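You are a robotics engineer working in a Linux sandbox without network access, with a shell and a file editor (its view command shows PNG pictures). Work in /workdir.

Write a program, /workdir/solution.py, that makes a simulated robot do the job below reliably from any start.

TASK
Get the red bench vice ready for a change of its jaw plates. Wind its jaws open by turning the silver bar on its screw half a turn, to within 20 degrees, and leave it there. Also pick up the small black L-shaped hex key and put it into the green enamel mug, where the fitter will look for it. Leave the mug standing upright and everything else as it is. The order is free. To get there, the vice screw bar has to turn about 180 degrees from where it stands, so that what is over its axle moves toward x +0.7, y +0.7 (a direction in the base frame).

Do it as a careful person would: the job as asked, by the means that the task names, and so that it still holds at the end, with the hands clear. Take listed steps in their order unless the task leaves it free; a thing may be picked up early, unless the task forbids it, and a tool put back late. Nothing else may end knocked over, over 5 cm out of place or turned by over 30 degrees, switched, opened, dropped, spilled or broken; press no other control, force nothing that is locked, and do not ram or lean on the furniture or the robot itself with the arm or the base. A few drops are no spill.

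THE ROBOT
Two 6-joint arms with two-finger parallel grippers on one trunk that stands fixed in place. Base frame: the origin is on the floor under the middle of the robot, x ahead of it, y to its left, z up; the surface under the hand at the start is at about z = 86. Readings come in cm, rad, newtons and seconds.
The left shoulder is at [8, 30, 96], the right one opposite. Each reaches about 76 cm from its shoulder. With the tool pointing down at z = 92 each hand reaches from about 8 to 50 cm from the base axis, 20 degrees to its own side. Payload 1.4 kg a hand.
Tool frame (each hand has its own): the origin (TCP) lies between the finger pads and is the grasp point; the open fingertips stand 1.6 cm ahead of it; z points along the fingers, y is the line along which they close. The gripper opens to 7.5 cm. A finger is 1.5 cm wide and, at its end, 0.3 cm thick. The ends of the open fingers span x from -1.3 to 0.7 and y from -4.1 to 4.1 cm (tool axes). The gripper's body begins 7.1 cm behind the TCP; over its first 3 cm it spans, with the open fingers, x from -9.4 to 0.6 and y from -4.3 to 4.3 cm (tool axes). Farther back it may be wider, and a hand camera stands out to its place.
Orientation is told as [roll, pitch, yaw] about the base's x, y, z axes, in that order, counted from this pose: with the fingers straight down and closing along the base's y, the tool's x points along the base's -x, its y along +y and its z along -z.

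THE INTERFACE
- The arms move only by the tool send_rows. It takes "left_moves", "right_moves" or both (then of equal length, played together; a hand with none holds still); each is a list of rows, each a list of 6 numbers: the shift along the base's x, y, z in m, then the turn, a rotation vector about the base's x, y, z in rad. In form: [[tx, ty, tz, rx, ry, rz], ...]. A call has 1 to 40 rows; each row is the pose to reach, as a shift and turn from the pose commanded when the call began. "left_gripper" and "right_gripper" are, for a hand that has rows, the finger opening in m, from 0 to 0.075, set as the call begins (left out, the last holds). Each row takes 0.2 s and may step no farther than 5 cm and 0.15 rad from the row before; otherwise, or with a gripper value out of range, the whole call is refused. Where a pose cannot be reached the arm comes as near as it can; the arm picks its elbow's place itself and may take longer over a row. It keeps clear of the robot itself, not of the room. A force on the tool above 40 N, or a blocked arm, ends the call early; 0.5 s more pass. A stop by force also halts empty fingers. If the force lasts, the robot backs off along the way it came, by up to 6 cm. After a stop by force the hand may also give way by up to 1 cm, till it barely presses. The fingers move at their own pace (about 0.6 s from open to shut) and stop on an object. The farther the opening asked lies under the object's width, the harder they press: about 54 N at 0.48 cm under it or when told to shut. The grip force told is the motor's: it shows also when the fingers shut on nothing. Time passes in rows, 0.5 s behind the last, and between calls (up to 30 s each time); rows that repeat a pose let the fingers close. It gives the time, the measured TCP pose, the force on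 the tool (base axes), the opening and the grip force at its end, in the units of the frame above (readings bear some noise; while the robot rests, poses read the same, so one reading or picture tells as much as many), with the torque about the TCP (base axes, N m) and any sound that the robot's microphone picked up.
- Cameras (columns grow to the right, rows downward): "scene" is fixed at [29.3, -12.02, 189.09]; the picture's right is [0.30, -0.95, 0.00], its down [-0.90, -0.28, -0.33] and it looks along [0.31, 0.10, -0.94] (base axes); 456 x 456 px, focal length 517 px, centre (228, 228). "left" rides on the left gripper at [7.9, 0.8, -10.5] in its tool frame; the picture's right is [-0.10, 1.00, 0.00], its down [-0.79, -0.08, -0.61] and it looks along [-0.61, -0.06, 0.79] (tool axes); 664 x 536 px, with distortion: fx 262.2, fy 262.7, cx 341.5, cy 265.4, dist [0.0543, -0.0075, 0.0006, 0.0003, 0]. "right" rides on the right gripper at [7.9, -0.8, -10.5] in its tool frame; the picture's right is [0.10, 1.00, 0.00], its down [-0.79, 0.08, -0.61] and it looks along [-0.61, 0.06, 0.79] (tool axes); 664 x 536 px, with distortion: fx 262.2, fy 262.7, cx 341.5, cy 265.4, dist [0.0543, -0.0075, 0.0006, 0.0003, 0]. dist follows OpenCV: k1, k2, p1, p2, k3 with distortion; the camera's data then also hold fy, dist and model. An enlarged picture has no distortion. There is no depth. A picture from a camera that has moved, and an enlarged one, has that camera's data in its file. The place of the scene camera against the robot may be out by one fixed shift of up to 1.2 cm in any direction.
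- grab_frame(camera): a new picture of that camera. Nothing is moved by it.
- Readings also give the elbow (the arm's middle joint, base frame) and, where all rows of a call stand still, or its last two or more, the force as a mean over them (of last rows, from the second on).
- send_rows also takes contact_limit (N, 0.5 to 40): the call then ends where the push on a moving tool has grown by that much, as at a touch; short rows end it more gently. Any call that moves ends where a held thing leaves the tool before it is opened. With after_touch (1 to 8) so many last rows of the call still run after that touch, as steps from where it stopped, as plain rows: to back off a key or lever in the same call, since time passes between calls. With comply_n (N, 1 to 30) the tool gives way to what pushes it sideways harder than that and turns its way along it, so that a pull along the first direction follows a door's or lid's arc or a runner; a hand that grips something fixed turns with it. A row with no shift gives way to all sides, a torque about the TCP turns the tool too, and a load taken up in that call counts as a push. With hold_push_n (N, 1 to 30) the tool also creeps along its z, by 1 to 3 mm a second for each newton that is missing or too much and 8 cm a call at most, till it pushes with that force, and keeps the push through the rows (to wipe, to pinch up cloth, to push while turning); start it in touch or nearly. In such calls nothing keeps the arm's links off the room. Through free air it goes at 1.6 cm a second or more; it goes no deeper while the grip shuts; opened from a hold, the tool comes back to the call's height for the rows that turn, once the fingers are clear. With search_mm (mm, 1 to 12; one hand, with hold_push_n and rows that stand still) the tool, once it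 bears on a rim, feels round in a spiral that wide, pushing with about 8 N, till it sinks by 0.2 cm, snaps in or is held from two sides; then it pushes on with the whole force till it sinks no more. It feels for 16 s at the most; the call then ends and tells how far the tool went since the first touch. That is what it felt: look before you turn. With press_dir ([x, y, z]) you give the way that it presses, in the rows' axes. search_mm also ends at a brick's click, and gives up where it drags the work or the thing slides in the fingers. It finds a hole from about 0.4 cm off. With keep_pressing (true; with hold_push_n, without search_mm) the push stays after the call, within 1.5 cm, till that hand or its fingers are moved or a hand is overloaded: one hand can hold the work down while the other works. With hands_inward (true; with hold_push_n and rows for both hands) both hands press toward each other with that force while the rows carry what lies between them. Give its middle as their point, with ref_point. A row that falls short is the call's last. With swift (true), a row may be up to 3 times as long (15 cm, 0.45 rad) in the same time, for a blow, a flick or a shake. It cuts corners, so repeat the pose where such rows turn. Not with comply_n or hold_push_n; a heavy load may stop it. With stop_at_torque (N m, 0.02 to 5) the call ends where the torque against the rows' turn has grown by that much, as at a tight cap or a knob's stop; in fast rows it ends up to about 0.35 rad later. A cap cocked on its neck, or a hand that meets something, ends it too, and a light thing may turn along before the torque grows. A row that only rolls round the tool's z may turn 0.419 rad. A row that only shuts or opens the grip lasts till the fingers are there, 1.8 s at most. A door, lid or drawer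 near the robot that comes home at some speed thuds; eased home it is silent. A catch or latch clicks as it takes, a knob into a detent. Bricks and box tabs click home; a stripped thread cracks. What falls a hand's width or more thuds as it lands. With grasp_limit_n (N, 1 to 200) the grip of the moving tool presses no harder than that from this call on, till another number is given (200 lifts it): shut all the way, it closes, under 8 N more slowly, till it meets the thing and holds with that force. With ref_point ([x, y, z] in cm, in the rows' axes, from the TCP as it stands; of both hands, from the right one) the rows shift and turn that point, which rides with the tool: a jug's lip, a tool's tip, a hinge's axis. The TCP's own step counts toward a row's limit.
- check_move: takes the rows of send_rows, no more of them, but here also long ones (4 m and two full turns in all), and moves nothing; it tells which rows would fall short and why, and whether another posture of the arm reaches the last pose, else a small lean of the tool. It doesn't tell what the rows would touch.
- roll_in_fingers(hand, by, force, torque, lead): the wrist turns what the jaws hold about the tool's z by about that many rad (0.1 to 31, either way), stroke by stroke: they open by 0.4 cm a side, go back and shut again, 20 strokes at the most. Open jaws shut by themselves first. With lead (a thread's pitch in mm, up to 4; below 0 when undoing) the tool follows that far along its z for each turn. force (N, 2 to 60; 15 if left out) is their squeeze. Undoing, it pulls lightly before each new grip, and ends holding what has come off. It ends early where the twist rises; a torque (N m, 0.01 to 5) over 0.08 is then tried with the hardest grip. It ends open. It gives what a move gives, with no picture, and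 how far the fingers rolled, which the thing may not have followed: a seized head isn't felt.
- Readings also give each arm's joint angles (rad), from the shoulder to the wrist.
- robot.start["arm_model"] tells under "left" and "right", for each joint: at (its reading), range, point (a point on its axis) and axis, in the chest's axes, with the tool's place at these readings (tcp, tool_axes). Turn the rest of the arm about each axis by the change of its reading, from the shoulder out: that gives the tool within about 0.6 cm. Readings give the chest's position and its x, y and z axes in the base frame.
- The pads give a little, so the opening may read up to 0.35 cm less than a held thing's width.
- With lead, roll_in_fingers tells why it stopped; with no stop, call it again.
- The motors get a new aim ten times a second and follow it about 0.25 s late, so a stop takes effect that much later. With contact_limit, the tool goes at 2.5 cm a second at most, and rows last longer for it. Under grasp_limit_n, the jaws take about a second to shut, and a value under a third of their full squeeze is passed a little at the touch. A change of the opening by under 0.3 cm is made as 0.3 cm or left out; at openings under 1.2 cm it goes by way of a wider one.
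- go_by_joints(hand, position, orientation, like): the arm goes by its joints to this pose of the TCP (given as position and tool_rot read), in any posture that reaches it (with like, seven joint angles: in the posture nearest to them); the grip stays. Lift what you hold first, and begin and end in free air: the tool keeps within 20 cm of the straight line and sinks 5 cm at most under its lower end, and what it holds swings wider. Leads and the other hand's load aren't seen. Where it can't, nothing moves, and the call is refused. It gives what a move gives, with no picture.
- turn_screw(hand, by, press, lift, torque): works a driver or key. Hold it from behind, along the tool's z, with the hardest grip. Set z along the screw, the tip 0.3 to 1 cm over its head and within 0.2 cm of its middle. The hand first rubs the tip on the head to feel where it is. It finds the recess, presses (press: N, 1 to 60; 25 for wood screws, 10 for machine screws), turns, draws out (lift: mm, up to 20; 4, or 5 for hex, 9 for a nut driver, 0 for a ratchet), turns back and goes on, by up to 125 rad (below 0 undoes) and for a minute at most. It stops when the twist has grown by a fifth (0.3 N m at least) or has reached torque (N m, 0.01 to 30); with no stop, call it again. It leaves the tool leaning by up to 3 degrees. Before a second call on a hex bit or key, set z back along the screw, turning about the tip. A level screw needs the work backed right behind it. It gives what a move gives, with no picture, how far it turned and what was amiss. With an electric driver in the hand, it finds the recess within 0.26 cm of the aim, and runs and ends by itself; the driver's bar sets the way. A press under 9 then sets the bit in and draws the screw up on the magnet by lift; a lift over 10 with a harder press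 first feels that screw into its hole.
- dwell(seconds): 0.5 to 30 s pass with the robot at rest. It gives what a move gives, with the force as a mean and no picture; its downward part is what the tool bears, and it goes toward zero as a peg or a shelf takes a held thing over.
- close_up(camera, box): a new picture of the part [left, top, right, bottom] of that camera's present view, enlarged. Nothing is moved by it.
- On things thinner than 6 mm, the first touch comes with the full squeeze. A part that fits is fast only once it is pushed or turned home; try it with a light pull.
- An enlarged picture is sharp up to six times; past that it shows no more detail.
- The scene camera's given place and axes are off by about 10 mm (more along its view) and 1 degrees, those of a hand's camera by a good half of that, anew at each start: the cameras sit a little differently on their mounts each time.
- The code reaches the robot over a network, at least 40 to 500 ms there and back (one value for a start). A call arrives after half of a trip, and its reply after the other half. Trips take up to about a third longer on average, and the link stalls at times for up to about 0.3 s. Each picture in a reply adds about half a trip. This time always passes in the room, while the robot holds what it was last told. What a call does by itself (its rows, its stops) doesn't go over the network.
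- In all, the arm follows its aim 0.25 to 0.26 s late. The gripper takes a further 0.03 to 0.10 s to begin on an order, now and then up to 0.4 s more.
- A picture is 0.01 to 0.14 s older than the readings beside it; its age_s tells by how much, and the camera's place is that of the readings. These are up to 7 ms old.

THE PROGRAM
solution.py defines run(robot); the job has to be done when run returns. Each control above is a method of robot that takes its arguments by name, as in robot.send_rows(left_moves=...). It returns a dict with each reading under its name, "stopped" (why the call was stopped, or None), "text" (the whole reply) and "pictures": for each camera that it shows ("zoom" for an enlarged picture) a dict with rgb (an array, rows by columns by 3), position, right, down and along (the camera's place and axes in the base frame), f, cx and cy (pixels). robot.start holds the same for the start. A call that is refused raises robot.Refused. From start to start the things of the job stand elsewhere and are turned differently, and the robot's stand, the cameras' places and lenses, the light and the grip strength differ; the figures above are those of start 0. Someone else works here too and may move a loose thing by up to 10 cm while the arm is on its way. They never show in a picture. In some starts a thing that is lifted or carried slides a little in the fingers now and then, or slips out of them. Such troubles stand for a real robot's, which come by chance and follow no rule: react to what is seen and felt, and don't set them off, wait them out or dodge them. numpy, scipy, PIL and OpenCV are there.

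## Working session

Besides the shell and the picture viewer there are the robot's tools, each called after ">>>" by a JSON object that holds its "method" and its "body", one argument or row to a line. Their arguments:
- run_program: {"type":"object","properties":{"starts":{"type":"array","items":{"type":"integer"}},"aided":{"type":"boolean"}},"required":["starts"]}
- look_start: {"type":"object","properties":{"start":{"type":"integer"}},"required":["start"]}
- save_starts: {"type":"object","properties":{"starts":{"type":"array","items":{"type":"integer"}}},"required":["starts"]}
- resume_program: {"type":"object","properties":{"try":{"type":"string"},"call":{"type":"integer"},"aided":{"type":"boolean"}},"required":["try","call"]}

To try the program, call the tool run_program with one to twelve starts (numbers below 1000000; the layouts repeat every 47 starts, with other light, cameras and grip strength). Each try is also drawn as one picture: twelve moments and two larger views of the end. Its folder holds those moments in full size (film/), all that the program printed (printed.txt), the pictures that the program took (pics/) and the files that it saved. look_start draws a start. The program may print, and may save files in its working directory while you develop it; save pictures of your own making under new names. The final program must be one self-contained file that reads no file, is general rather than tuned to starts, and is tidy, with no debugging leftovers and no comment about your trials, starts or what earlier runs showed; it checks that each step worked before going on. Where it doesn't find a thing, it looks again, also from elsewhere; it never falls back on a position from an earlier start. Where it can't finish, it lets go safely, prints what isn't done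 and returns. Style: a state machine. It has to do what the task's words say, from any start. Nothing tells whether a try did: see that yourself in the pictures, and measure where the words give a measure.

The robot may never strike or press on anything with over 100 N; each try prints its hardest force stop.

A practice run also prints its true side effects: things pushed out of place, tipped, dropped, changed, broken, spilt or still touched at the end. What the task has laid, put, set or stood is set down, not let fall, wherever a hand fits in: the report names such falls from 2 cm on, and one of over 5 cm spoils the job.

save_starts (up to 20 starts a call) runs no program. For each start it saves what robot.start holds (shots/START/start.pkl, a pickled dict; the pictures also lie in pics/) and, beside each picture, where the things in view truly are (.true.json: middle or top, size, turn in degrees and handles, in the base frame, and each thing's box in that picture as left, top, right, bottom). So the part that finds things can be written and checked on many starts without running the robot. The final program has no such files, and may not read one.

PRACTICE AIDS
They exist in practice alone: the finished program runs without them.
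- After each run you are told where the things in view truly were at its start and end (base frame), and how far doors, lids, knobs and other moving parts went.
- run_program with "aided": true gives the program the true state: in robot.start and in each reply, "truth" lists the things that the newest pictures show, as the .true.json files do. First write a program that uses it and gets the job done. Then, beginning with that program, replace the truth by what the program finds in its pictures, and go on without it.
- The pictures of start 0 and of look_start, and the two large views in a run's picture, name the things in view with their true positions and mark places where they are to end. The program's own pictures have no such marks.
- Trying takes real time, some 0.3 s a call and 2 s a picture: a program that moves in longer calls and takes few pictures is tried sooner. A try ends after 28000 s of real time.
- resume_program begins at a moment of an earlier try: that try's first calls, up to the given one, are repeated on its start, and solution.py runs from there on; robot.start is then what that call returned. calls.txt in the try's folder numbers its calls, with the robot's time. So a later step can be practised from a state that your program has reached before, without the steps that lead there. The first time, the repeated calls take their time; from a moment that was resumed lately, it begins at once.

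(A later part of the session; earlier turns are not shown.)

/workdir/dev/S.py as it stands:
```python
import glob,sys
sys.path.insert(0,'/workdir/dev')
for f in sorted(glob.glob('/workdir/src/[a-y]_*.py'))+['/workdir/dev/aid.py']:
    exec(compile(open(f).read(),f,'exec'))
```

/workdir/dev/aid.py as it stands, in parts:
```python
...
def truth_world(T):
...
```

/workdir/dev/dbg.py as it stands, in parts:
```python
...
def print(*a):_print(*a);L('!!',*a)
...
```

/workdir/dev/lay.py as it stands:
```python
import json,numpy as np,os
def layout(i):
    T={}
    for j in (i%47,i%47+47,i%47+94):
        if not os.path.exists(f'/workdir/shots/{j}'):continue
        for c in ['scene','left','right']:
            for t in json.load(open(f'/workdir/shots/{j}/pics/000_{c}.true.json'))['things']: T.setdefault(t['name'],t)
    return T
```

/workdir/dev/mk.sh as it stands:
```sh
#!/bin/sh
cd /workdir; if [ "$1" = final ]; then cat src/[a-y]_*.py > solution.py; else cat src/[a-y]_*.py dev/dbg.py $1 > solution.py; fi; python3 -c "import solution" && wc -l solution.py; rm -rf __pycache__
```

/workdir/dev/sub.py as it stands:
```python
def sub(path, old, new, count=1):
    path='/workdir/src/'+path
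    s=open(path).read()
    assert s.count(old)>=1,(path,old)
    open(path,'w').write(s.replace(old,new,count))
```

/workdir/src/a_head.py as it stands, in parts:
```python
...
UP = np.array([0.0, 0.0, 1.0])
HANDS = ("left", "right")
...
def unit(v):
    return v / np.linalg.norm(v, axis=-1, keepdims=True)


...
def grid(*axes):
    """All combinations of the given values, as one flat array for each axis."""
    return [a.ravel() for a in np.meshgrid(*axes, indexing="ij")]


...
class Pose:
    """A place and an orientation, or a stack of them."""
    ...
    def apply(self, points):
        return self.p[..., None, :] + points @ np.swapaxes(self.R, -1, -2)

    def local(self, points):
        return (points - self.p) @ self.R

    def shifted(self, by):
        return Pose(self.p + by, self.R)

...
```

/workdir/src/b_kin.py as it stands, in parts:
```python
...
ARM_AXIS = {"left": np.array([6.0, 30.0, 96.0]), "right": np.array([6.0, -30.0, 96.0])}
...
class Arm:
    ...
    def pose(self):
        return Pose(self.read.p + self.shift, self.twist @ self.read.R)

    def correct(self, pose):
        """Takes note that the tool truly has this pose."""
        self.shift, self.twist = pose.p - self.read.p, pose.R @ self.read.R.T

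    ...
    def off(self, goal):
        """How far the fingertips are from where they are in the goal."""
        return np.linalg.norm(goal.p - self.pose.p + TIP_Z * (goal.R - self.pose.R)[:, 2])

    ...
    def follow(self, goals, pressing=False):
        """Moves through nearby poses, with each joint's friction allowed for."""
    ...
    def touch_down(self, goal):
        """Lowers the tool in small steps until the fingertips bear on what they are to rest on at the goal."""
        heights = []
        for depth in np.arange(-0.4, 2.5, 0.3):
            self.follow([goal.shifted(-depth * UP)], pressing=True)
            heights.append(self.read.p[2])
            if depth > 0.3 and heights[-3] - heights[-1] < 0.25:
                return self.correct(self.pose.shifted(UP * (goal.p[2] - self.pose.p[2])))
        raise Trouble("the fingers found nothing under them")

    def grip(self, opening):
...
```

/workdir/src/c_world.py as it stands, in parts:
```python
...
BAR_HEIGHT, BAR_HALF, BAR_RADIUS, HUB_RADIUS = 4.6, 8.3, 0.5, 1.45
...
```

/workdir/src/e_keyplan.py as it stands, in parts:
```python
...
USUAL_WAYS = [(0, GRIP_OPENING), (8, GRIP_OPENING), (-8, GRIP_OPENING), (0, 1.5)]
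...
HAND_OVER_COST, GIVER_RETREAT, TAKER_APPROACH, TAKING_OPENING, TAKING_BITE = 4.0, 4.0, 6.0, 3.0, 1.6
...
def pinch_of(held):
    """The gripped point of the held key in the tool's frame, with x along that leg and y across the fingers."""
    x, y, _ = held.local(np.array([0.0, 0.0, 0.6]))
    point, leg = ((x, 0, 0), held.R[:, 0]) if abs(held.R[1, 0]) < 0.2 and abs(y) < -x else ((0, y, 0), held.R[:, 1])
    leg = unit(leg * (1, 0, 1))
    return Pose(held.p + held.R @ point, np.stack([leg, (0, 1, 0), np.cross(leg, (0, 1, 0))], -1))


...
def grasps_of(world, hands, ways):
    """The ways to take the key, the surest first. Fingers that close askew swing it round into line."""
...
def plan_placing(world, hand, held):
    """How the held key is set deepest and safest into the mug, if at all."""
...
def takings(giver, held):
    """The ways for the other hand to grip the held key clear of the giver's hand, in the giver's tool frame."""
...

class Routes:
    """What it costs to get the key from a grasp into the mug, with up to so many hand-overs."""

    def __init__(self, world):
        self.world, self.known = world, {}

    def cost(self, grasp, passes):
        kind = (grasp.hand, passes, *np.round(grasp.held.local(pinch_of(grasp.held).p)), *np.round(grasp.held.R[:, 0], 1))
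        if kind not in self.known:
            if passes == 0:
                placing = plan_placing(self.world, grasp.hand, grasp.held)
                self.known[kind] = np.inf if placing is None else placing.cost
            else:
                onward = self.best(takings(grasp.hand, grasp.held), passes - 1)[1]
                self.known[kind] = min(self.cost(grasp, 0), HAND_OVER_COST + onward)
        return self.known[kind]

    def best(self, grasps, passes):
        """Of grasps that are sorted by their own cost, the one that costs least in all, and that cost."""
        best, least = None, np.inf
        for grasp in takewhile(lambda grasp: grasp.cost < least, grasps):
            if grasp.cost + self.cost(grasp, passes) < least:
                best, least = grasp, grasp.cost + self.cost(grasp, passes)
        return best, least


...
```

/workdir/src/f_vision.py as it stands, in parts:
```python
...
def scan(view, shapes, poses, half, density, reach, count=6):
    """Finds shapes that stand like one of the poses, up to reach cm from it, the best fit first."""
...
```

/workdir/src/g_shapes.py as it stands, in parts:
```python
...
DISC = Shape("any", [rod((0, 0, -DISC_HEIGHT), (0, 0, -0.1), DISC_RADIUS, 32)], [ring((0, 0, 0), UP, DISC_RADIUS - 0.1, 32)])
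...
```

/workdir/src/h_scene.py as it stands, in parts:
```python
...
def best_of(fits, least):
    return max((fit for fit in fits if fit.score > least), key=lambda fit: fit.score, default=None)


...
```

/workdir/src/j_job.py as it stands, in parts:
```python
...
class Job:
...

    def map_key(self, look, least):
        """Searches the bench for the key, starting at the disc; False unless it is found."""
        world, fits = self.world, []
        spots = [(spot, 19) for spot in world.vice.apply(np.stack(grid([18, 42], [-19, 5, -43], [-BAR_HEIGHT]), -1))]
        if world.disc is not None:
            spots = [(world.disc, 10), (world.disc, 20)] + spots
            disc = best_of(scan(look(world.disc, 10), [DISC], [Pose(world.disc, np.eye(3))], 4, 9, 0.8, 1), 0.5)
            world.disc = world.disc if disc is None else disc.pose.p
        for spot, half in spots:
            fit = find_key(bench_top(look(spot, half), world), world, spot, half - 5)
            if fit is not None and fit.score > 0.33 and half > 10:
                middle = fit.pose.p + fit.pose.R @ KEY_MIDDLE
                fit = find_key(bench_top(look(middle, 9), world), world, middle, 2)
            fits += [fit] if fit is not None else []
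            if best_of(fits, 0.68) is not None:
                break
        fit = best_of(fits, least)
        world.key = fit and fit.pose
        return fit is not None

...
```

```bash
cd /workdir && awk '$1>=112 && $1<=176' runs/025_start95/moves.txt | cut -c1-140; cat dev/p3.py | head -40
```

```text
112 t159 l rows 2 last [ 2.52 -0.72 -1.74] pos [63.92 15.38 93.5 ] F [-12.9   3.8  -2. ] w 2.21 
115 t162 l rows 5 last [ 0.42  0.41 -2.77] pos [64.58 15.4  91.31] F [-0.5 -0.5  1.3] w 2.21 
118 t165 l rows 4 last [ 0.86 -0.04 -1.05] pos [65.12 15.47 89.69] F [-6.4  1.6  0.1] w 2.21 
119 t166 l rows 2 last [ 0.37  0.24 -0.69] pos [65.58 15.61 89.12] F [-3.6  0.1 -0.1] w 2.21 
120 t167 l rows 2 last [-0.36  0.1  -0.87] pos [65.56 15.64 88.84] F [-0.9 -0.8  2.2] w 2.21 
121 t168 l rows 2 last [-0.01  0.   -0.3 ] pos [65.57 15.66 88.61] F [ 0.9 -0.8  1.8] w 2.21 
122 t169 l rows 2 last [-0.01  0.   -0.3 ] pos [65.59 15.65 88.57] F [-0.1  0.   2.7] w 2.21 
123 t170 l rows 2 last [-0.01  0.   -0.3 ] pos [65.58 15.65 88.56] F [ 0.2 -0.5  4.3] w 2.21 
124 t172 l rows 4 last [0. 0. 0.] pos [65.59 15.81 88.53] F [-5.5  0.9  3.2] w 0.00 
125 t174 l rows 5 last [-1.28 -0.91  7.03] pos [64.11 15.24 92.72] F [-0.6  0.8 -2.6] w 0.00 
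126 t178 l rows 16 last [-39.17  15.16   6.28] pos [ 25.3   29.89 100.41] F [ 2.7 -0.6  2.4] w 0.00 
134 t188 l rows 14 last [ 37.02 -13.65  -5.36] pos [61.69 16.73 94.88] F [-2.7  1.7  0.5] w 2.21 
137 t191 l rows 2 last [ 2.51 -0.66 -1.25] pos [64.45 15.58 94.06] F [-12.6   3.   -3.1] w 2.21 
140 t194 l rows 5 last [ 0.8   0.51 -2.39] pos [65.29 16.11 91.92] F [-5.5  0.2 -0.1] w 2.21 
143 t198 l rows 4 last [-0.12  0.37 -2.44] pos [65.16 16.34 89.31] F [-8.2  1.2 -2.1] w 2.21 
144 t199 l rows 2 last [ 0.84 -0.34  0.41] pos [65.95 16.12 89.7 ] F [-9.   2.4 -1. ] w 2.21 
145 t200 l rows 2 last [-0.28  0.07 -0.78] pos [65.77 16.16 88.64] F [-2.6  1.1 -0.4] w 2.21 
146 t201 l rows 2 last [-0.01  0.   -0.3 ] pos [65.78 16.17 88.63] F [-0.9  0.1  1.1] w 2.21 
147 t202 l rows 2 last [-0.01  0.   -0.3 ] pos [65.79 16.17 88.59] F [-1.1 -0.2  2.1] w 2.21 
148 t203 l rows 4 last [0. 0. 0.] pos [65.86 16.23 88.63] F [ 2.5 -1.   2.5] w 0.00 
149 t205 l rows 5 last [-1.08 -0.46  6.69] pos [64.69 16.2  93.39] F [ 0.8 -0.1 -1.9] w 0.00 
150 t209 l rows 16 last [-39.75  14.     5.59] pos [ 25.11  29.84 100.15] F [-1.7 -0.1 -0.6] w 0.00 
158 t219 l rows 14 last [ 37.21 -13.2   -5.06] pos [61.77 17.08 95.25] F [-10.9   3.5  -1.6] w 2.21 
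161 t222 l rows 2 last [ 2.13 -0.75 -1.9 ] pos [64.03 16.3  93.49] F [-8.2  2.3 -1.3] w 2.21 
164 t226 l rows 5 last [ 0.6  -0.25 -2.41] pos [64.85 15.94 91.63] F [-0.9  0.6  0.9] w 2.21 
167 t229 l rows 4 last [ 0.5   0.42 -1.9 ] pos [65.41 16.03 89.83] F [0.5 0.  2.4] w 2.21 
170 t232 l rows 2 last [ 0.78  0.06 -0.36] pos [65.99 15.98 88.81] F [-7.4  1.7 -0.4] w 2.21 
171 t233 l rows 2 last [-0.17  0.05 -0.73] pos [65.97 16.   88.64] F [-2.2  0.   1.5] w 2.21 
172 t234 l rows 2 last [-0.01  0.   -0.3 ] pos [66.04 15.95 88.67] F [-0.9 -0.7  0.6] w 2.21 
173 t235 l rows 2 last [-0.01  0.   -0.3 ] pos [66.07 15.92 88.62] F [ 0.6 -0.7  4. ] w 2.21 
174 t236 l rows 4 last [0. 0. 0.] pos [66.31 16.16 88.62] F [-1.7  0.4  1.6] w 0.42 
175 t238 l rows 5 last [ 0.21 -0.5   4.87] pos [65.95 15.87 90.62] F [ 0.9 -0.7 -1.9] w 0.42 
176 t240 l rows 4 last [-1.46 -0.01  3.92] pos [64.58 16.05 94.6 ] F [-1.4  1.  -2.2] w 0.42 
from S import *
from lay import layout
import time
def desc(g): return '%s x%.0f c%.1f'%(g.hand[0],g.held.local(pinch_of(g.held).p)[0],g.cost)
def chain(w,g):
    s=desc(g)
    for _ in range(3):
        p=plan_placing(w,g.hand,g.held)
        if p and p.cost<=1.5*HAND_OVER_COST: return s+' l%.1f c%.1f'%(p.lift,p.cost)
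        o,g,c=plan_hand_over(w,g.hand,g.held)
        if p and p.cost<c: return s+' l%.1f c%.1f'%(p.lift,p.cost)
        if o is None:return s+' NOHAND'
        s+=' > %s d%.0f '%(o.p.round(),w.inside_bench(o.p))+desc(g)
    return s+' LOOP'
if __name__=='__main__':
  for i in map(int,sys.argv[1:]):
    w=truth_world(layout(i).values());t=time.time()
    if w.mug is None or w.key is None or w.disc is None: continue
    g=plan_pick(w,HANDS,USUAL_WAYS)
    print(i,g and chain(w,g),'%.0fs'%(time.time()-t),end=' | ',flush=True)
```

```bash
cd /workdir/dev && cat > /tmp/e.py <<'E'
from sub import sub
sub('b_kin.py','''            if depth > 0.3 and heights[-3] - heights[-1] < 0.25:
                return self.correct(self.pose.shifted(UP * (goal.p[2] - self.pose.p[2])))
''','''            if depth > 0.3 and heights[-3] - heights[-1] < 0.25:
                self.follow([goal.shifted(-(depth + 0.8) * UP)], pressing=True)
                return self.correct(self.pose.shifted(UP * (goal.p[2] - self.pose.p[2])))
''')
sub('e_keyplan.py','''                placing = plan_placing(self.world, grasp.hand, grasp.held)
''','''                farther = self.world.mug + unit((self.world.mug - ARM_AXIS[grasp.hand]) * (1, 1, 0))
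                placing = plan_placing(replace(self.world, mug=farther), grasp.hand, grasp.held)
''')
sub('e_keyplan.py','''"""What it costs to get the key from a grasp into the mug, with up to so many hand-overs."""''','''"""What it costs to get the key from a grasp into the mug, with up to so many hand-overs and 1 cm to spare."""''')
sub('j_job.py','''    def map_key(self, look, least):
        """Searches the bench for the key, starting at the disc; False unless it is found."""
        world, fits = self.world, []
        spots = [(spot, 19) for spot in world.vice.apply(np.stack(grid([18, 42], [-19, 5, -43], [-BAR_HEIGHT]), -1))]
        if world.disc is not None:
            spots = [(world.disc, 10), (world.disc, 20)] + spots
            disc = best_of(scan(look(world.disc, 10), [DISC], [Pose(world.disc, np.eye(3))], 4, 9, 0.8, 1), 0.5)
            world.disc = world.disc if disc is None else disc.pose.p
        for spot, half in spots:
''','''    def map_key(self, look, least):
        """Searches the bench for the key, from the disc outward, or round the mug once it was let go of there."""
        world, fits = self.world, []
        spots = [(spot, 19) for spot in world.vice.apply(np.stack(grid([18, 42], [-19, 5, -43], [-BAR_HEIGHT]), -1))]
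        if world.disc is not None:
            spots = [(world.disc, 10), (world.disc, 20)] + spots
            disc = best_of(scan(look(world.disc, 10), [DISC], [Pose(world.disc, np.eye(3))], 4, 9, 0.8, 1), 0.5)
            world.disc = world.disc if disc is None else disc.pose.p
        for spot, half in [(world.mug, 21)] if self.put_in else spots:
''')
E
python3 /tmp/e.py 2>&1 || (cp /tmp/e.py ./_e.py && python3 _e.py; rm _e.py); cd .. && dev/mk.sh && cd dev && (timeout 500 python3 p3.py $(seq 0 23) > /tmp/a.txt & timeout 500 python3 p3.py $(seq 24 46) > /tmp/b.txt; wait; cat /tmp/a.txt /tmp/b.txt)
```

```text
Traceback (most recent call last):
  File "/tmp/e.py", line 1, in <module>
    from sub import sub
ModuleNotFoundError: No module named 'sub'
2042 solution.py
0 r x-8 c0.7 l0.4 c0.4 1s | 1 l x-0 c2.2 l0.4 c0.4 1s | 2 r x-9 c1.2 l0.9 c0.9 3s | 3 r x-9 c0.5 l2.4 c2.9 1s | 4 r x-8 c0.8 l1.4 c1.5 3s | 5 r x-9 c1.2 > [47. 24. 98.] d5 l x-0 c1.1 l0.4 c0.7 8s | 6 r x-9 c0.4 > [ 66. -21. 102.] d8 l x-0 c0.7 l2.4 c3.6 22s | 7 r x-8 c0.4 l0.4 c0.4 1s | 8 r x-9 c0.5 l0.4 c0.4 1s | 9 l x-8 c2.0 l0.9 c1.2 0s | 10 r x-8 c0.4 l0.4 c0.4 0s | 11 l x-0 c2.3 l0.4 c0.4 0s | 12 l x-9 c0.5 l1.4 c1.4 4s | 13 r x-8 c1.1 l0.4 c0.4 1s | 14 r x-8 c0.6 l0.4 c0.4 1s | 15 r x-9 c0.4 l2.4 c2.7 3s | 16 l x-9 c0.8 l1.9 c2.2 1s | 17 l x0 c3.2 l0.4 c0.4 1s | 18 l x-9 c0.8 > [ 54. -14.  95.] d6 r x-0 c1.1 l0.9 c1.0 17s | 19 l x0 c4.6 l0.9 c1.0 1s | 20 l x-0 c2.1 l0.4 c0.4 0s | 21 r x-8 c1.0 l1.9 c2.2 2s | 23 l x-9 c0.8 l1.9 c2.5 2s | 25 r x-9 c0.5 l0.4 c0.4 1s | 26 r x-9 c1.5 > [68. -3. 99.] d8 l x-0 c0.8 l0.4 c0.4 16s | 27 r x-8 c0.4 > [ 57. -15.  94.] d9 l x-0 c0.8 l2.4 c2.6 26s | 28 r x-9 c0.5 l2.4 c2.4 4s | 29 l x-1 c3.1 l0.4 c0.4 1s | 30 l x-0 c2.1 l0.4 c0.4 0s | 31 r x-9 c0.7 l2.4 c2.4 2s |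 32 r x-9 c0.8 l2.4 c2.7 2s | 33 l x-9 c0.5 l1.9 c2.5 2s | 34 l x-9 c0.5 l1.9 c2.1 3s | 36 l x-1 c3.9 l0.4 c0.4 1s | 37 r x-9 c0.5 l0.4 c0.9 3s | 38 r x-9 c0.5 l0.4 c0.4 1s | 39 l x-8 c2.3 l0.9 c1.2 0s | 40 l x-9 c0.5 l0.4 c0.4 1s | 41 l x-9 c2.2 > [ 64. -10. 103.] d6 r x-0 c1.2 l0.9 c1.4 17s | 43 r x-9 c0.5 l1.4 c1.4 3s | 44 l x-0 c2.1 l0.4 c0.4 0s | 45 r x-8 c0.3 l0.4 c0.4 1s | 
```

```bash
cd /workdir/dev && cat > _e.py <<'E'
from sub import sub
s=open('/workdir/src/e_keyplan.py').read()
a=s.index('class Routes:');b=s.index('    def best(self, grasps, passes):')
s=s[:a]+'''class Routes:
    """What it costs to get the key from a grasp into the mug, with up to so many hand-overs."""

    def __init__(self, world):
        self.world, self.direct, self.onward = world, {}, {}

    def cost(self, grasp, passes):
        """The mean of the costs for a mug that stands where it seems to, and for one that is 1 cm farther off."""
        kind = (grasp.hand, *np.round(grasp.held.local(pinch_of(grasp.held).p)), *np.round(grasp.held.R[:, 0], 1))
        if kind not in self.direct:
            mug = self.world.mug
            placings = [plan_placing(replace(self.world, mug=place), grasp.hand, grasp.held)
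                        for place in (mug, mug + unit((mug - ARM_AXIS[grasp.hand]) * (1, 1, 0)))]
            self.direct[kind] = [np.inf if placing is None else placing.cost for placing in placings]
        if passes and (kind, passes) not in self.onward:
            self.onward[kind, passes] = HAND_OVER_COST + self.best(takings(grasp.hand, grasp.held), passes - 1)[1]
        return np.minimum(self.direct[kind], self.onward.get((kind, passes), np.inf)).mean()

'''+s[b:]
open('/workdir/src/e_keyplan.py','w').write(s)
E
python3 _e.py; cd .. && dev/mk.sh && cd dev && (timeout 500 python3 p3.py 5 6 18 3 > /tmp/a.txt & timeout 500 python3 p3.py 26 27 41 15 > /tmp/b.txt; wait; cat /tmp/a.txt /tmp/b.txt)
```

```text
2042 solution.py
5 r x-9 c1.2 > [47. 24. 98.] d5 l x-0 c1.1 l0.4 c0.7 15s | 6 r x-9 c0.4 > [ 66. -21. 102.] d8 l x-0 c0.7 l2.4 c3.6 38s | 18 l x-9 c0.8 > [ 54. -14.  95.] d6 r x-0 c1.1 l0.9 c1.0 28s | 3 r x-9 c0.5 l2.4 c2.9 2s | 26 r x-9 c1.5 > [68. -3. 99.] d8 l x-0 c0.8 l0.4 c0.4 31s | 27 r x-8 c0.4 > [ 57. -15.  94.] d9 l x-0 c0.8 l2.4 c2.6 40s | 41 l x-9 c2.2 > [ 64. -10. 103.] d6 r x-0 c1.2 l0.9 c1.4 30s | 15 r x-9 c0.5 l2.4 c2.4 4s | 
```

```bash
cd /workdir/dev && cat > p9.py <<'E'
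from S import *
from lay import layout
for i in map(int,sys.argv[1:]):
    w=truth_world(layout(i).values())
    r=Routes(w);gs=grasps_of(w,HANDS,USUAL_WAYS)
    for g in gs:r.cost(g,0)
    print(i,'mug',w.mug,[round(np.linalg.norm((w.mug-a)[:2]),1) for a in ARM_AXIS.values()],sorted([(round(v[0],1),round(v[1],1),k[0],k[1]) for k,v in r.direct.items()])[:4])
E
python3 p9.py 18 27 41 5 6 26 | sed 's/np.float64//g'
```

```text
18 mug [77.8 -3.5 86. ] [(79.2), (76.5)] [((3.1), inf, 'right', (-9.0)), ((3.2), inf, 'right', (-9.0)), ((3.4), inf, 'right', (-9.0)), ((3.4), inf, 'right', (-9.0))]
27 mug [80.1  8.5 86. ] [(77.2), (83.5)] [((3.4), inf, 'left', (-9.0)), ((3.9), inf, 'left', (-9.0)), ((3.9), inf, 'left', (-9.0)), ((4.1), inf, 'left', (-9.0))]
41 mug [78.8 -5.9 86. ] [(81.2), (76.7)] [((3.2), inf, 'right', (-9.0)), ((3.8), inf, 'right', (-9.0)), ((5.2), inf, 'right', (-7.0)), ((5.4), (5.7), 'right', (-9.0))]
5 mug [81.5 32.4 86. ] [(75.5), (97.9)] [(inf, inf, 'right', (-9.0)), (inf, inf, 'right', (-9.0)), (inf, inf, 'right', (-9.0)), (inf, inf, 'right', (-7.0))]
6 mug [79.2  7.3 86. ] [(76.6), (82.2)] [((4.3), (3.9), 'left', (-9.0)), ((6.2), inf, 'left', (-9.0)), (inf, inf, 'left', (-9.0)), (inf, inf, 'left', (-9.0))]
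26 mug [66.  26.2 86. ] [(60.1), (82.2)] [(inf, inf, 'right', (-9.0)), (inf, inf, 'right', (-9.0)), (inf, inf, 'right', (-9.0)), (inf, inf, 'right', (-7.0))]
```

>>> {"method": "run_program", "body": {
  "starts": [100,102,104,105,106,107,108,109,110,111,112,113]
}}

```text
start 100: the program ran to its end; ended at 421 s after 162 calls; force stops 0; side effects: none; picture: runs/026_start100/film.png
truly, at the start (base frame, cm): vice screw bar middle [52.0, 15.0, 90.6], turned to 0.0 degrees (shut 0.0, open 200.0); hex key middle [61.1, -5.9, 87.0], turned -6.0 degrees; mug top [79.2, 7.3, 86.4], turned -3.0 degrees; vice jaw middle [59.5, 15.0, 93.0], slid to 0.0 (shut 0.0, open 8.0); hardness sample middle [61.1, -6.0, 86.7], turned 0.0 degrees; swarf-coated parallel middle [66.5, -58.0, 87.2], turned -94.0 degrees; shop rag middle [79.5, -22.0, 86.3], its own corners [[74.0, -30.4, 86.1], [74.6, -30.4, 86.3], [74.6, -30.1, 86.4], [74.1, -29.7, 86.6]], 27% lying open; swarf-coated parallel middle [73.5, -58.0, 87.2], turned -86.0 degrees
truly, at the end (base frame, cm): vice screw bar middle [51.7, 15.0, 90.6], turned to 187.1 degrees (shut 0.0, open 200.0); hex key middle [79.8, 10.2, 90.0], turned 62.0 degrees; mug top [79.3, 7.2, 86.4], turned -3.0 degrees; vice jaw middle [59.1, 15.0, 93.0], slid to 0.31 (shut 0.0, open 8.0)
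truly, parts that move: vice screw bar turns from 0 (shut) to 200 (open) degrees: 0 at the start, 0 to 187.1 on the way, 187.1 at the end; vice jaw slides from 0 (shut) to 80 (open) mm: 0 at the start, 0 to 3.1 on the way, 3.1 at the end; drills drawer slides from 0 (shut) to 416 (open) mm: 0 at the start, 0 to 0 on the way, 0 at the end
Done: the key is in the mug and the bar has turned 184 degrees.

start 102: the program ran to its end; ended at 236 s after 143 calls; force stops 0; side effects: none; picture: runs/026_start102/film.png
truly, at the start (base frame, cm): vice screw bar middle [47.4, -19.1, 90.6], turned to 0.0 degrees (shut 0.0, open 200.0); hex key middle [49.6, -50.9, 87.0], turned -51.0 degrees; mug top [59.1, -43.8, 86.4], turned -71.0 degrees; vice jaw middle [52.6, -24.4, 93.0], slid to 0.0 (shut 0.0, open 8.0); hardness sample middle [49.5, -50.9, 86.7], turned -45.0 degrees; enamel mug middle [59.6, -45.3, 90.0], turned -71.0 degrees; drills drawer middle [50.7, -50.7, 73.1], slid to 0.0 (shut 0.0, open 41.6); shop rag middle [40.6, -64.7, 86.3], its own corners [[30.8, -66.7, 86.1], [31.3, -67.1, 86.3], [31.4, -66.9, 86.4], [31.4, -66.3, 86.6]], 27% lying open
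truly, at the end (base frame, cm): vice screw bar middle [47.2, -18.9, 90.6], turned to 181.4 degrees (shut 0.0, open 200.0); hex key middle [61.0, -43.4, 90.5], turned -121.0 degrees; mug top [59.1, -43.8, 86.4], turned -71.0 degrees; vice jaw middle [52.4, -24.2, 93.0], slid to 0.3 (shut 0.0, open 8.0); hardness sample middle [49.5, -50.9, 86.7], turned -45.0 degrees; enamel mug middle [59.6, -45.2, 90.0], turned -71.0 degrees; shop rag middle [40.6, -64.7, 86.3], its own corners [[30.8, -66.7, 86.1], [31.3, -67.1, 86.3], [31.4, -66.9, 86.4], [31.4, -66.3, 86.6]], 27% lying open; drills drawer middle [50.7, -50.7, 73.1], slid to 0.0 (shut 0.0, open 41.6)
truly, parts that move: vice screw bar turns from 0 (shut) to 200 (open) degrees: 0 at the start, 0 to 181.4 on the way, 181.4 at the end; vice jaw slides from 0 (shut) to 80 (open) mm: 0 at the start, 0 to 3 on the way, 3 at the end; drills drawer slides from 0 (shut) to 416 (open) mm: 0 at the start, 0 to 0 on the way, 0 at the end
APPROACH_KEY: the key is not where it was seen before
GRASP_KEY: the right arm was stopped: stopped in row 4 (right hand): the held thing left the tool; the commanded pose is now the measured one
RECOVER: the key is not in the fingers
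Done: the key is in the mug and the bar has turned 182 degrees.

start 104: the program ran to its end; ended at 164 s after 98 calls; force stops 0; side effects: none; picture: runs/026_start104/film.png
truly, at the start (base frame, cm): vice screw bar middle [43.8, -15.5, 90.6], turned to 0.0 degrees (shut 0.0, open 200.0); hex key middle [38.8, -40.1, 87.0], turned -51.0 degrees; mug top [52.3, -48.8, 86.4], turned 41.0 degrees; hardness sample middle [38.7, -40.2, 86.7], turned -45.0 degrees; vice jaw middle [49.1, -20.8, 93.0], slid to 0.0 (shut 0.0, open 8.0); drills drawer middle [47.2, -47.2, 73.1], slid to 0.0 (shut 0.0, open 41.6); enamel mug middle [53.5, -47.8, 90.0], turned 41.0 degrees; shop rag middle [37.1, -61.2, 86.3], its own corners [[27.3, -63.2, 86.1], [27.7, -63.6, 86.3], [27.9, -63.4, 86.4], [27.8, -62.8, 86.6]], 27% lying open; hardened punch middle [72.0, -43.7, 88.5], turned -45.0 degrees
truly, at the end (base frame, cm): vice screw bar middle [43.6, -15.3, 90.6], turned to 184.7 degrees (shut 0.0, open 200.0); hex key middle [52.5, -48.6, 90.0], turned 162.0 degrees; mug top [52.3, -48.8, 86.4], turned 41.0 degrees; hardness sample middle [38.7, -40.2, 86.7], turned -45.0 degrees; vice jaw middle [48.9, -20.6, 93.0], slid to 0.31 (shut 0.0, open 8.0); enamel mug middle [53.4, -47.8, 90.0], turned 41.0 degrees; shop rag middle [37.1, -61.2, 86.3], its own corners [[27.3, -63.2, 86.1], [27.7, -63.6, 86.3], [27.9, -63.4, 86.4], [27.8, -62.8, 86.6]], 27% lying open; drills drawer middle [47.2, -47.2, 73.1], slid to 0.0 (shut 0.0, open 41.6)
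truly, parts that move: vice screw bar turns from 0 (shut) to 200 (open) degrees: 0 at the start, 0 to 184.7 on the way, 184.7 at the end; vice jaw slides from 0 (shut) to 80 (open) mm: 0 at the start, 0 to 3.1 on the way, 3.1 at the end; drills drawer slides from 0 (shut) to 416 (open) mm: 0 at the start, 0 to 0 on the way, 0 at the end
Done: the key is in the mug and the bar has turned 183 degrees.

start 105: the program ran to its end; ended at 186 s after 114 calls; force stops 0; side effects: none; picture: runs/026_start105/film.png
truly, at the start (base frame, cm): vice screw bar middle [50.0, -13.0, 90.6], turned to 0.0 degrees (shut 0.0, open 200.0); hex key middle [63.9, 4.0, 87.0], turned 84.0 degrees; mug top [66.1, 25.2, 86.4], turned -28.0 degrees; hardened punch middle [43.0, 30.0, 88.5], turned 90.0 degrees; enamel mug middle [67.4, 24.5, 90.0], turned -28.0 degrees; vice jaw middle [50.0, -5.5, 93.0], slid to 0.0 (shut 0.0, open 8.0); hardness sample middle [64.0, 4.0, 86.7], turned 90.0 degrees; drills drawer middle [70.0, 11.8, 73.1], slid to 0.0 (shut 0.0, open 41.6)
truly, at the end (base frame, cm): vice screw bar middle [50.0, -13.3, 90.6], turned to 185.2 degrees (shut 0.0, open 200.0); hex key middle [66.1, 28.7, 90.6], turned 5.0 degrees; mug top [66.1, 25.2, 86.4], turned -29.0 degrees; hardened punch middle [43.0, 30.0, 88.5], turned 90.0 degrees; vice jaw middle [50.0, -5.9, 93.0], slid to 0.31 (shut 0.0, open 8.0); enamel mug middle [67.4, 24.5, 90.0], turned -29.0 degrees
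truly, parts that move: vice screw bar turns from 0 (shut) to 200 (open) degrees: 0 at the start, 0 to 185.2 on the way, 185.2 at the end; vice jaw slides from 0 (shut) to 80 (open) mm: 0 at the start, 0 to 3.1 on the way, 3.1 at the end; drills drawer slides from 0 (shut) to 416 (open) mm: 0 at the start, 0 to 0 on the way, 0 at the end
GRASP_KEY: the key is not where it was seen before
Done: the key is in the mug and the bar has turned 187 degrees.

start 106: the program ran to its end; ended at 185 s after 98 calls; force stops 0; side effects: none; picture: runs/026_start106/film.png
truly, at the start (base frame, cm): vice screw bar middle [42.0, 15.0, 90.6], turned to 0.0 degrees (shut 0.0, open 200.0); hex key middle [50.6, -5.9, 87.0], turned -6.0 degrees; mug top [66.4, 4.6, 86.4], turned -38.0 degrees; vice jaw middle [49.5, 15.0, 93.0], slid to 0.0 (shut 0.0, open 8.0); hardness sample middle [50.6, -6.0, 86.7], turned 0.0 degrees; shop rag middle [69.5, -22.0, 86.3], its own corners [[64.0, -30.4, 86.1], [64.6, -30.4, 86.3], [64.6, -30.1, 86.4], [64.1, -29.7, 86.6]], 27% lying open; swarf-coated parallel middle [56.5, -58.0, 87.2], turned -94.0 degrees; swarf-coated parallel middle [63.5, -58.0, 87.2], turned -86.0 degrees; enamel mug middle [67.6, 3.7, 90.0], turned -38.0 degrees; hardened punch middle [76.6, 15.0, 88.5], turned 0.0 degrees; drills drawer middle [66.8, -5.0, 73.1], slid to 0.0 (shut 0.0, open 41.6)
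truly, at the end (base frame, cm): vice screw bar middle [41.7, 15.0, 90.6], turned to 176.5 degrees (shut 0.0, open 200.0); hex key middle [68.0, 7.1, 91.0], turned -86.0 degrees; mug top [66.4, 4.6, 86.4], turned -38.0 degrees; vice jaw middle [49.2, 15.0, 93.0], slid to 0.29 (shut 0.0, open 8.0); hardness sample middle [50.6, -6.0, 86.7], turned 0.0 degrees; swarf-coated parallel middle [56.5, -58.0, 87.2], turned -94.0 degrees
truly, parts that move: vice screw bar turns from 0 (shut) to 200 (open) degrees: 0 at the start, 0 to 176.5 on the way, 176.5 at the end; vice jaw slides from 0 (shut) to 80 (open) mm: 0 at the start, 0 to 2.9 on the way, 2.9 at the end; drills drawer slides from 0 (shut) to 416 (open) mm: 0 at the start, 0 to 0 on the way, 0 at the end
Done: the key is in the mug and the bar has turned 174 degrees.

start 107: the program ran to its end; ended at 167 s after 101 calls; force stops 0; side effects: none; picture: runs/026_start107/film.png
truly, at the start (base frame, cm): vice screw bar middle [68.6, 9.2, 90.6], turned to 0.0 degrees (shut 0.0, open 200.0); hex key middle [68.3, -15.2, 87.0], turned -51.0 degrees; mug top [76.1, -29.6, 86.4], turned 127.0 degrees; shop rag middle [61.9, -36.4, 86.3], its own corners [[52.0, -38.5, 86.1], [52.5, -38.9, 86.3], [52.6, -38.6, 86.4], [52.6, -38.0, 86.6]], 27% lying open; swarf-coated parallel middle [27.2, -52.7, 87.2], turned -139.0 degrees; swarf-coated parallel middle [32.2, -57.6, 87.2], turned -131.0 degrees; hardness sample middle [68.2, -15.2, 86.7], turned -45.0 degrees; enamel mug middle [75.2, -28.4, 90.0], turned 127.0 degrees; drills drawer middle [72.0, -22.5, 73.1], slid to 0.0 (shut 0.0, open 41.6); vice jaw middle [73.9, 3.9, 93.0], slid to 0.0 (shut 0.0, open 8.0); clamps drawer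 middle [26.0, -68.4, 73.1], slid to 0.0 (shut 0.0, open 41.6)
truly, at the end (base frame, cm): vice screw bar middle [68.4, 9.4, 90.6], turned to 180.9 degrees (shut 0.0, open 200.0); hex key middle [74.9, -28.6, 91.2], turned -1.0 degrees; mug top [76.0, -29.5, 86.4], turned 127.0 degrees; swarf-coated parallel middle [27.2, -52.7, 87.2], turned -139.0 degrees; swarf-coated parallel middle [32.2, -57.6, 87.2], turned -131.0 degrees; shop rag middle [61.9, -36.4, 86.3], its own corners [[52.0, -38.5, 86.1], [52.5, -38.9, 86.3], [52.6, -38.6, 86.4], [52.6, -38.0, 86.6]], 27% lying open
truly, parts that move: vice screw bar turns from 0 (shut) to 200 (open) degrees: 0 at the start, 0 to 180.9 on the way, 180.9 at the end; drills drawer slides from 0 (shut) to 416 (open) mm: 0 at the start, 0 to 0 on the way, 0 at the end; vice jaw slides from 0 (shut) to 80 (open) mm: 0 at the start, 0 to 3 on the way, 3 at the end; clamps drawer slides from 0 (shut) to 416 (open) mm: 0 at the start, 0 to 0 on the way, 0 at the end
Done: the key is in the mug and the bar has turned 183 degrees.

start 108: the program ran to its end; ended at 181 s after 110 calls; force stops 0; side effects: none; picture: runs/026_start108/film.png
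truly, at the start (base frame, cm): vice screw bar middle [68.6, 9.2, 90.6], turned to 0.0 degrees (shut 0.0, open 200.0); hex key middle [61.9, -13.7, 87.0], turned -51.0 degrees; mug top [75.0, -22.6, 86.4], turned 110.0 degrees; shop rag middle [61.9, -36.4, 86.3], its own corners [[52.0, -38.5, 86.1], [52.5, -38.9, 86.3], [52.6, -38.6, 86.4], [52.6, -38.0, 86.6]], 27% lying open; hardness sample middle [61.9, -13.8, 86.7], turned -45.0 degrees; enamel mug middle [74.5, -21.2, 90.0], turned 110.0 degrees; drills drawer middle [72.0, -22.5, 73.1], slid to 0.0 (shut 0.0, open 41.6); vice jaw middle [73.9, 3.9, 93.0], slid to 0.0 (shut 0.0, open 8.0); clamps drawer middle [26.0, -68.4, 73.1], slid to 0.0 (shut 0.0, open 41.6)
truly, at the end (base frame, cm): vice screw bar middle [68.4, 9.4, 90.6], turned to 174.6 degrees (shut 0.0, open 200.0); hex key middle [75.2, -23.3, 90.2], turned 49.0 degrees; mug top [75.0, -22.6, 86.4], turned 110.0 degrees; swarf-coated parallel middle [27.2, -52.7, 87.2], turned -139.0 degrees; swarf-coated parallel middle [32.2, -57.6, 87.2], turned -131.0 degrees; shop rag middle [61.9, -36.4, 86.3], its own corners [[52.0, -38.5, 86.1], [52.5, -38.9, 86.3], [52.6, -38.6, 86.4], [52.6, -38.0, 86.6]], 27% lying open; hardness sample middle [61.9, -13.8, 86.7], turned -45.0 degrees
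truly, parts that move: vice screw bar turns from 0 (shut) to 200 (open) degrees: 0 at the start, 0 to 174.6 on the way, 174.6 at the end; drills drawer slides from 0 (shut) to 416 (open) mm: 0 at the start, 0 to 0 on the way, 0 at the end; vice jaw slides from 0 (shut) to 80 (open) mm: 0 at the start, 0 to 2.9 on the way, 2.9 at the end; clamps drawer slides from 0 (shut) to 416 (open) mm: 0 at the start, 0 to 0 on the way, 0 at the end
Done: the key is in the mug and the bar has turned 180 degrees.

start 109: the program ran to its end; ended at 248 s after 120 calls; force stops 0; side effects: none; picture: runs/026_start109/film.png
truly, at the start (base frame, cm): vice screw bar middle [47.0, 10.0, 90.6], turned to 0.0 degrees (shut 0.0, open 200.0); hex key middle [55.9, -10.9, 87.0], turned -6.0 degrees; mug top [77.2, -11.3, 86.4], turned 145.0 degrees; hardness sample middle [55.9, -11.0, 86.7], turned 0.0 degrees; vice jaw middle [54.5, 10.0, 93.0], slid to 0.0 (shut 0.0, open 8.0); shop rag middle [74.5, -27.0, 86.3], its own corners [[69.0, -35.4, 86.1], [69.6, -35.4, 86.3], [69.6, -35.1, 86.4], [69.1, -34.7, 86.6]], 27% lying open; swarf-coated parallel middle [61.5, -63.0, 87.2], turned -94.0 degrees; drills drawer middle [71.8, -10.0, 73.1], slid to 0.0 (shut 0.0, open 41.6); enamel mug middle [76.0, -10.4, 90.0], turned 145.0 degrees; swarf-coated parallel middle [68.5, -63.0, 87.2], turned -86.0 degrees
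truly, at the end (base frame, cm): vice screw bar middle [46.7, 10.0, 90.6], turned to 178.5 degrees (shut 0.0, open 200.0); hex key middle [75.9, -11.0, 91.1], turned 57.0 degrees; mug top [77.2, -11.3, 86.4], turned 144.0 degrees; vice jaw middle [54.2, 10.0, 93.0], slid to 0.3 (shut 0.0, open 8.0); hardness sample middle [55.9, -11.0, 86.7], turned 0.0 degrees
truly, parts that move: vice screw bar turns from 0 (shut) to 200 (open) degrees: 0 at the start, 0 to 178.5 on the way, 178.5 at the end; vice jaw slides from 0 (shut) to 80 (open) mm: 0 at the start, 0 to 3 on the way, 3 at the end; drills drawer slides from 0 (shut) to 416 (open) mm: 0 at the start, 0 to 0 on the way, 0 at the end
PUSH_BAR: the right arm was stopped: stopped in row 9 (right hand): the arm was blocked; the commanded pose is now the measured one
WATCH_BAR: the right arm was held up on its way
Done: the key is in the mug and the bar has turned 177 degrees.

start 110: the program ran to its end; ended at 178 s after 106 calls; force stops 0; side effects: none; picture: runs/026_start110/film.png
truly, at the start (base frame, cm): vice screw bar middle [42.0, 15.0, 90.6], turned to 0.0 degrees (shut 0.0, open 200.0); hex key middle [61.7, -5.9, 87.0], turned -6.0 degrees; mug top [74.5, 10.2, 86.4], turned -167.0 degrees; vice jaw middle [49.5, 15.0, 93.0], slid to 0.0 (shut 0.0, open 8.0); shop rag middle [69.5, -22.0, 86.3], its own corners [[64.0, -30.4, 86.1], [64.6, -30.4, 86.3], [64.6, -30.1, 86.4], [64.1, -29.7, 86.6]], 27% lying open; hardness sample middle [61.7, -6.0, 86.7], turned 0.0 degrees; swarf-coated parallel middle [56.5, -58.0, 87.2], turned -94.0 degrees; swarf-coated parallel middle [63.5, -58.0, 87.2], turned -86.0 degrees; enamel mug middle [73.0, 9.9, 90.0], turned -167.0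 degrees; drills drawer middle [66.8, -5.0, 73.1], slid to 0.0 (shut 0.0, open 41.6)
truly, at the end (base frame, cm): vice screw bar middle [41.7, 15.0, 90.6], turned to 176.9 degrees (shut 0.0, open 200.0); hex key middle [74.1, 10.1, 91.0], turned -38.0 degrees; mug top [74.5, 10.2, 86.4], turned -167.0 degrees; vice jaw middle [49.2, 15.0, 93.0], slid to 0.29 (shut 0.0, open 8.0); swarf-coated parallel middle [56.5, -58.0, 87.2], turned -94.0 degrees
truly, parts that move: vice screw bar turns from 0 (shut) to 200 (open) degrees: 0 at the start, 0 to 176.9 on the way, 176.9 at the end; vice jaw slides from 0 (shut) to 80 (open) mm: 0 at the start, 0 to 2.9 on the way, 2.9 at the end; drills drawer slides from 0 (shut) to 416 (open) mm: 0 at the start, 0 to 0 on the way, 0 at the end
Done: the key is in the mug and the bar has turned 180 degrees.

start 111: the program ran to its end; ended at 235 s after 148 calls; force stops 0; side effects: none; picture: runs/026_start111/film.png
truly, at the start (base frame, cm): vice screw bar middle [50.0, -13.0, 90.6], turned to 0.0 degrees (shut 0.0, open 200.0); hex key middle [61.3, 4.0, 87.0], turned 84.0 degrees; mug top [54.0, 31.1, 86.4], turned -79.0 degrees; hardened punch middle [40.4, 30.0, 88.5], turned 90.0 degrees; enamel mug middle [54.3, 29.6, 90.0], turned -79.0 degrees; vice jaw middle [50.0, -5.5, 93.0], slid to 0.0 (shut 0.0, open 8.0); hardness sample middle [61.4, 4.0, 86.7], turned 90.0 degrees; drills drawer middle [70.0, 11.8, 73.1], slid to 0.0 (shut 0.0, open 41.6)
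truly, at the end (base frame, cm): vice screw bar middle [50.0, -13.3, 90.6], turned to 182.0 degrees (shut 0.0, open 200.0); hex key middle [54.9, 31.4, 90.6], turned -113.0 degrees; mug top [54.0, 31.1, 86.4], turned -79.0 degrees; hardened punch middle [40.4, 30.0, 88.5], turned 90.0 degrees; enamel mug middle [54.3, 29.6, 90.0], turned -79.0 degrees; vice jaw middle [50.0, -5.8, 93.0], slid to 0.3 (shut 0.0, open 8.0)
truly, parts that move: vice screw bar turns from 0 (shut) to 200 (open) degrees: 0 at the start, 0 to 182 on the way, 182 at the end; vice jaw slides from 0 (shut) to 80 (open) mm: 0 at the start, 0 to 3 on the way, 3 at the end; drills drawer slides from 0 (shut) to 416 (open) mm: 0 at the start, 0 to 0 on the way, 0 at the end
APPROACH_KEY: the key is not where it was seen before
Done: the key is in the mug and the bar has turned 180 degrees.

start 112: the program ran to its end; ended at 225 s after 111 calls; force stops 0; side effects: none; picture: runs/026_start112/film.png
truly, at the start (base frame, cm): vice screw bar middle [42.0, 15.0, 90.6], turned to 0.0 degrees (shut 0.0, open 200.0); hex key middle [62.3, -5.9, 87.0], turned -6.0 degrees; mug top [77.8, -3.5, 86.4], turned -13.0 degrees; vice jaw middle [49.5, 15.0, 93.0], slid to 0.0 (shut 0.0, open 8.0); shop rag middle [69.5, -22.0, 86.3], its own corners [[64.0, -30.4, 86.1], [64.6, -30.4, 86.3], [64.6, -30.1, 86.4], [64.1, -29.7, 86.6]], 27% lying open; hardness sample middle [62.3, -6.0, 86.7], turned 0.0 degrees; swarf-coated parallel middle [56.5, -58.0, 87.2], turned -94.0 degrees; swarf-coated parallel middle [63.5, -58.0, 87.2], turned -86.0 degrees; drills drawer middle [66.8, -5.0, 73.1], slid to 0.0 (shut 0.0, open 41.6)
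truly, at the end (base frame, cm): vice screw bar middle [41.7, 15.0, 90.6], turned to 177.6 degrees (shut 0.0, open 200.0); hex key middle [77.2, -4.1, 90.8], turned 71.0 degrees; mug top [77.8, -3.5, 86.4], turned -13.0 degrees; vice jaw middle [49.2, 15.0, 93.0], slid to 0.3 (shut 0.0, open 8.0); swarf-coated parallel middle [56.5, -58.0, 87.2], turned -94.0 degrees
truly, parts that move: vice screw bar turns from 0 (shut) to 200 (open) degrees: 0 at the start, 0 to 177.6 on the way, 177.6 at the end; vice jaw slides from 0 (shut) to 80 (open) mm: 0 at the start, 0 to 3 on the way, 3 at the end; drills drawer slides from 0 (shut) to 416 (open) mm: 0 at the start, 0 to 0 on the way, 0 at the end
Done: the key is in the mug and the bar has turned 175 degrees.

start 113: the program ran to its end; ended at 176 s after 96 calls; force stops 0; side effects: none; picture: runs/026_start113/film.png
truly, at the start (base frame, cm): vice screw bar middle [50.0, -13.0, 90.6], turned to 0.0 degrees (shut 0.0, open 200.0); hex key middle [70.9, 9.2, 87.0], turned 84.0 degrees; mug top [61.3, 36.9, 86.4], turned 90.0 degrees; hardened punch middle [50.0, 35.2, 88.5], turned 90.0 degrees; enamel mug middle [61.3, 38.4, 90.0], turned 90.0 degrees; vice jaw middle [50.0, -5.5, 93.0], slid to 0.0 (shut 0.0, open 8.0); hardness sample middle [71.0, 9.2, 86.7], turned 90.0 degrees; drills drawer middle [70.0, 11.8, 73.1], slid to 0.0 (shut 0.0, open 41.6)
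truly, at the end (base frame, cm): vice screw bar middle [50.0, -13.3, 90.6], turned to 196.8 degrees (shut 0.0, open 200.0); hex key middle [63.2, 38.6, 90.2], turned 46.0 degrees; mug top [61.3, 36.9, 86.4], turned 90.0 degrees; hardened punch middle [50.0, 35.2, 88.5], turned 90.0 degrees; vice jaw middle [50.0, -5.9, 93.0], slid to 0.33 (shut 0.0, open 8.0); enamel mug middle [61.3, 38.4, 90.0], turned 90.0 degrees
truly, parts that move: vice screw bar turns from 0 (shut) to 200 (open) degrees: 0 at the start, 0 to 196.8 on the way, 196.8 at the end; vice jaw slides from 0 (shut) to 80 (open) mm: 0 at the start, 0 to 3.3 on the way, 3.3 at the end; drills drawer slides from 0 (shut) to 416 (open) mm: 0 at the start, 0 to 0 on the way, 0 at the end
Done: the key is in the mug and the bar has turned 195 degrees.
```

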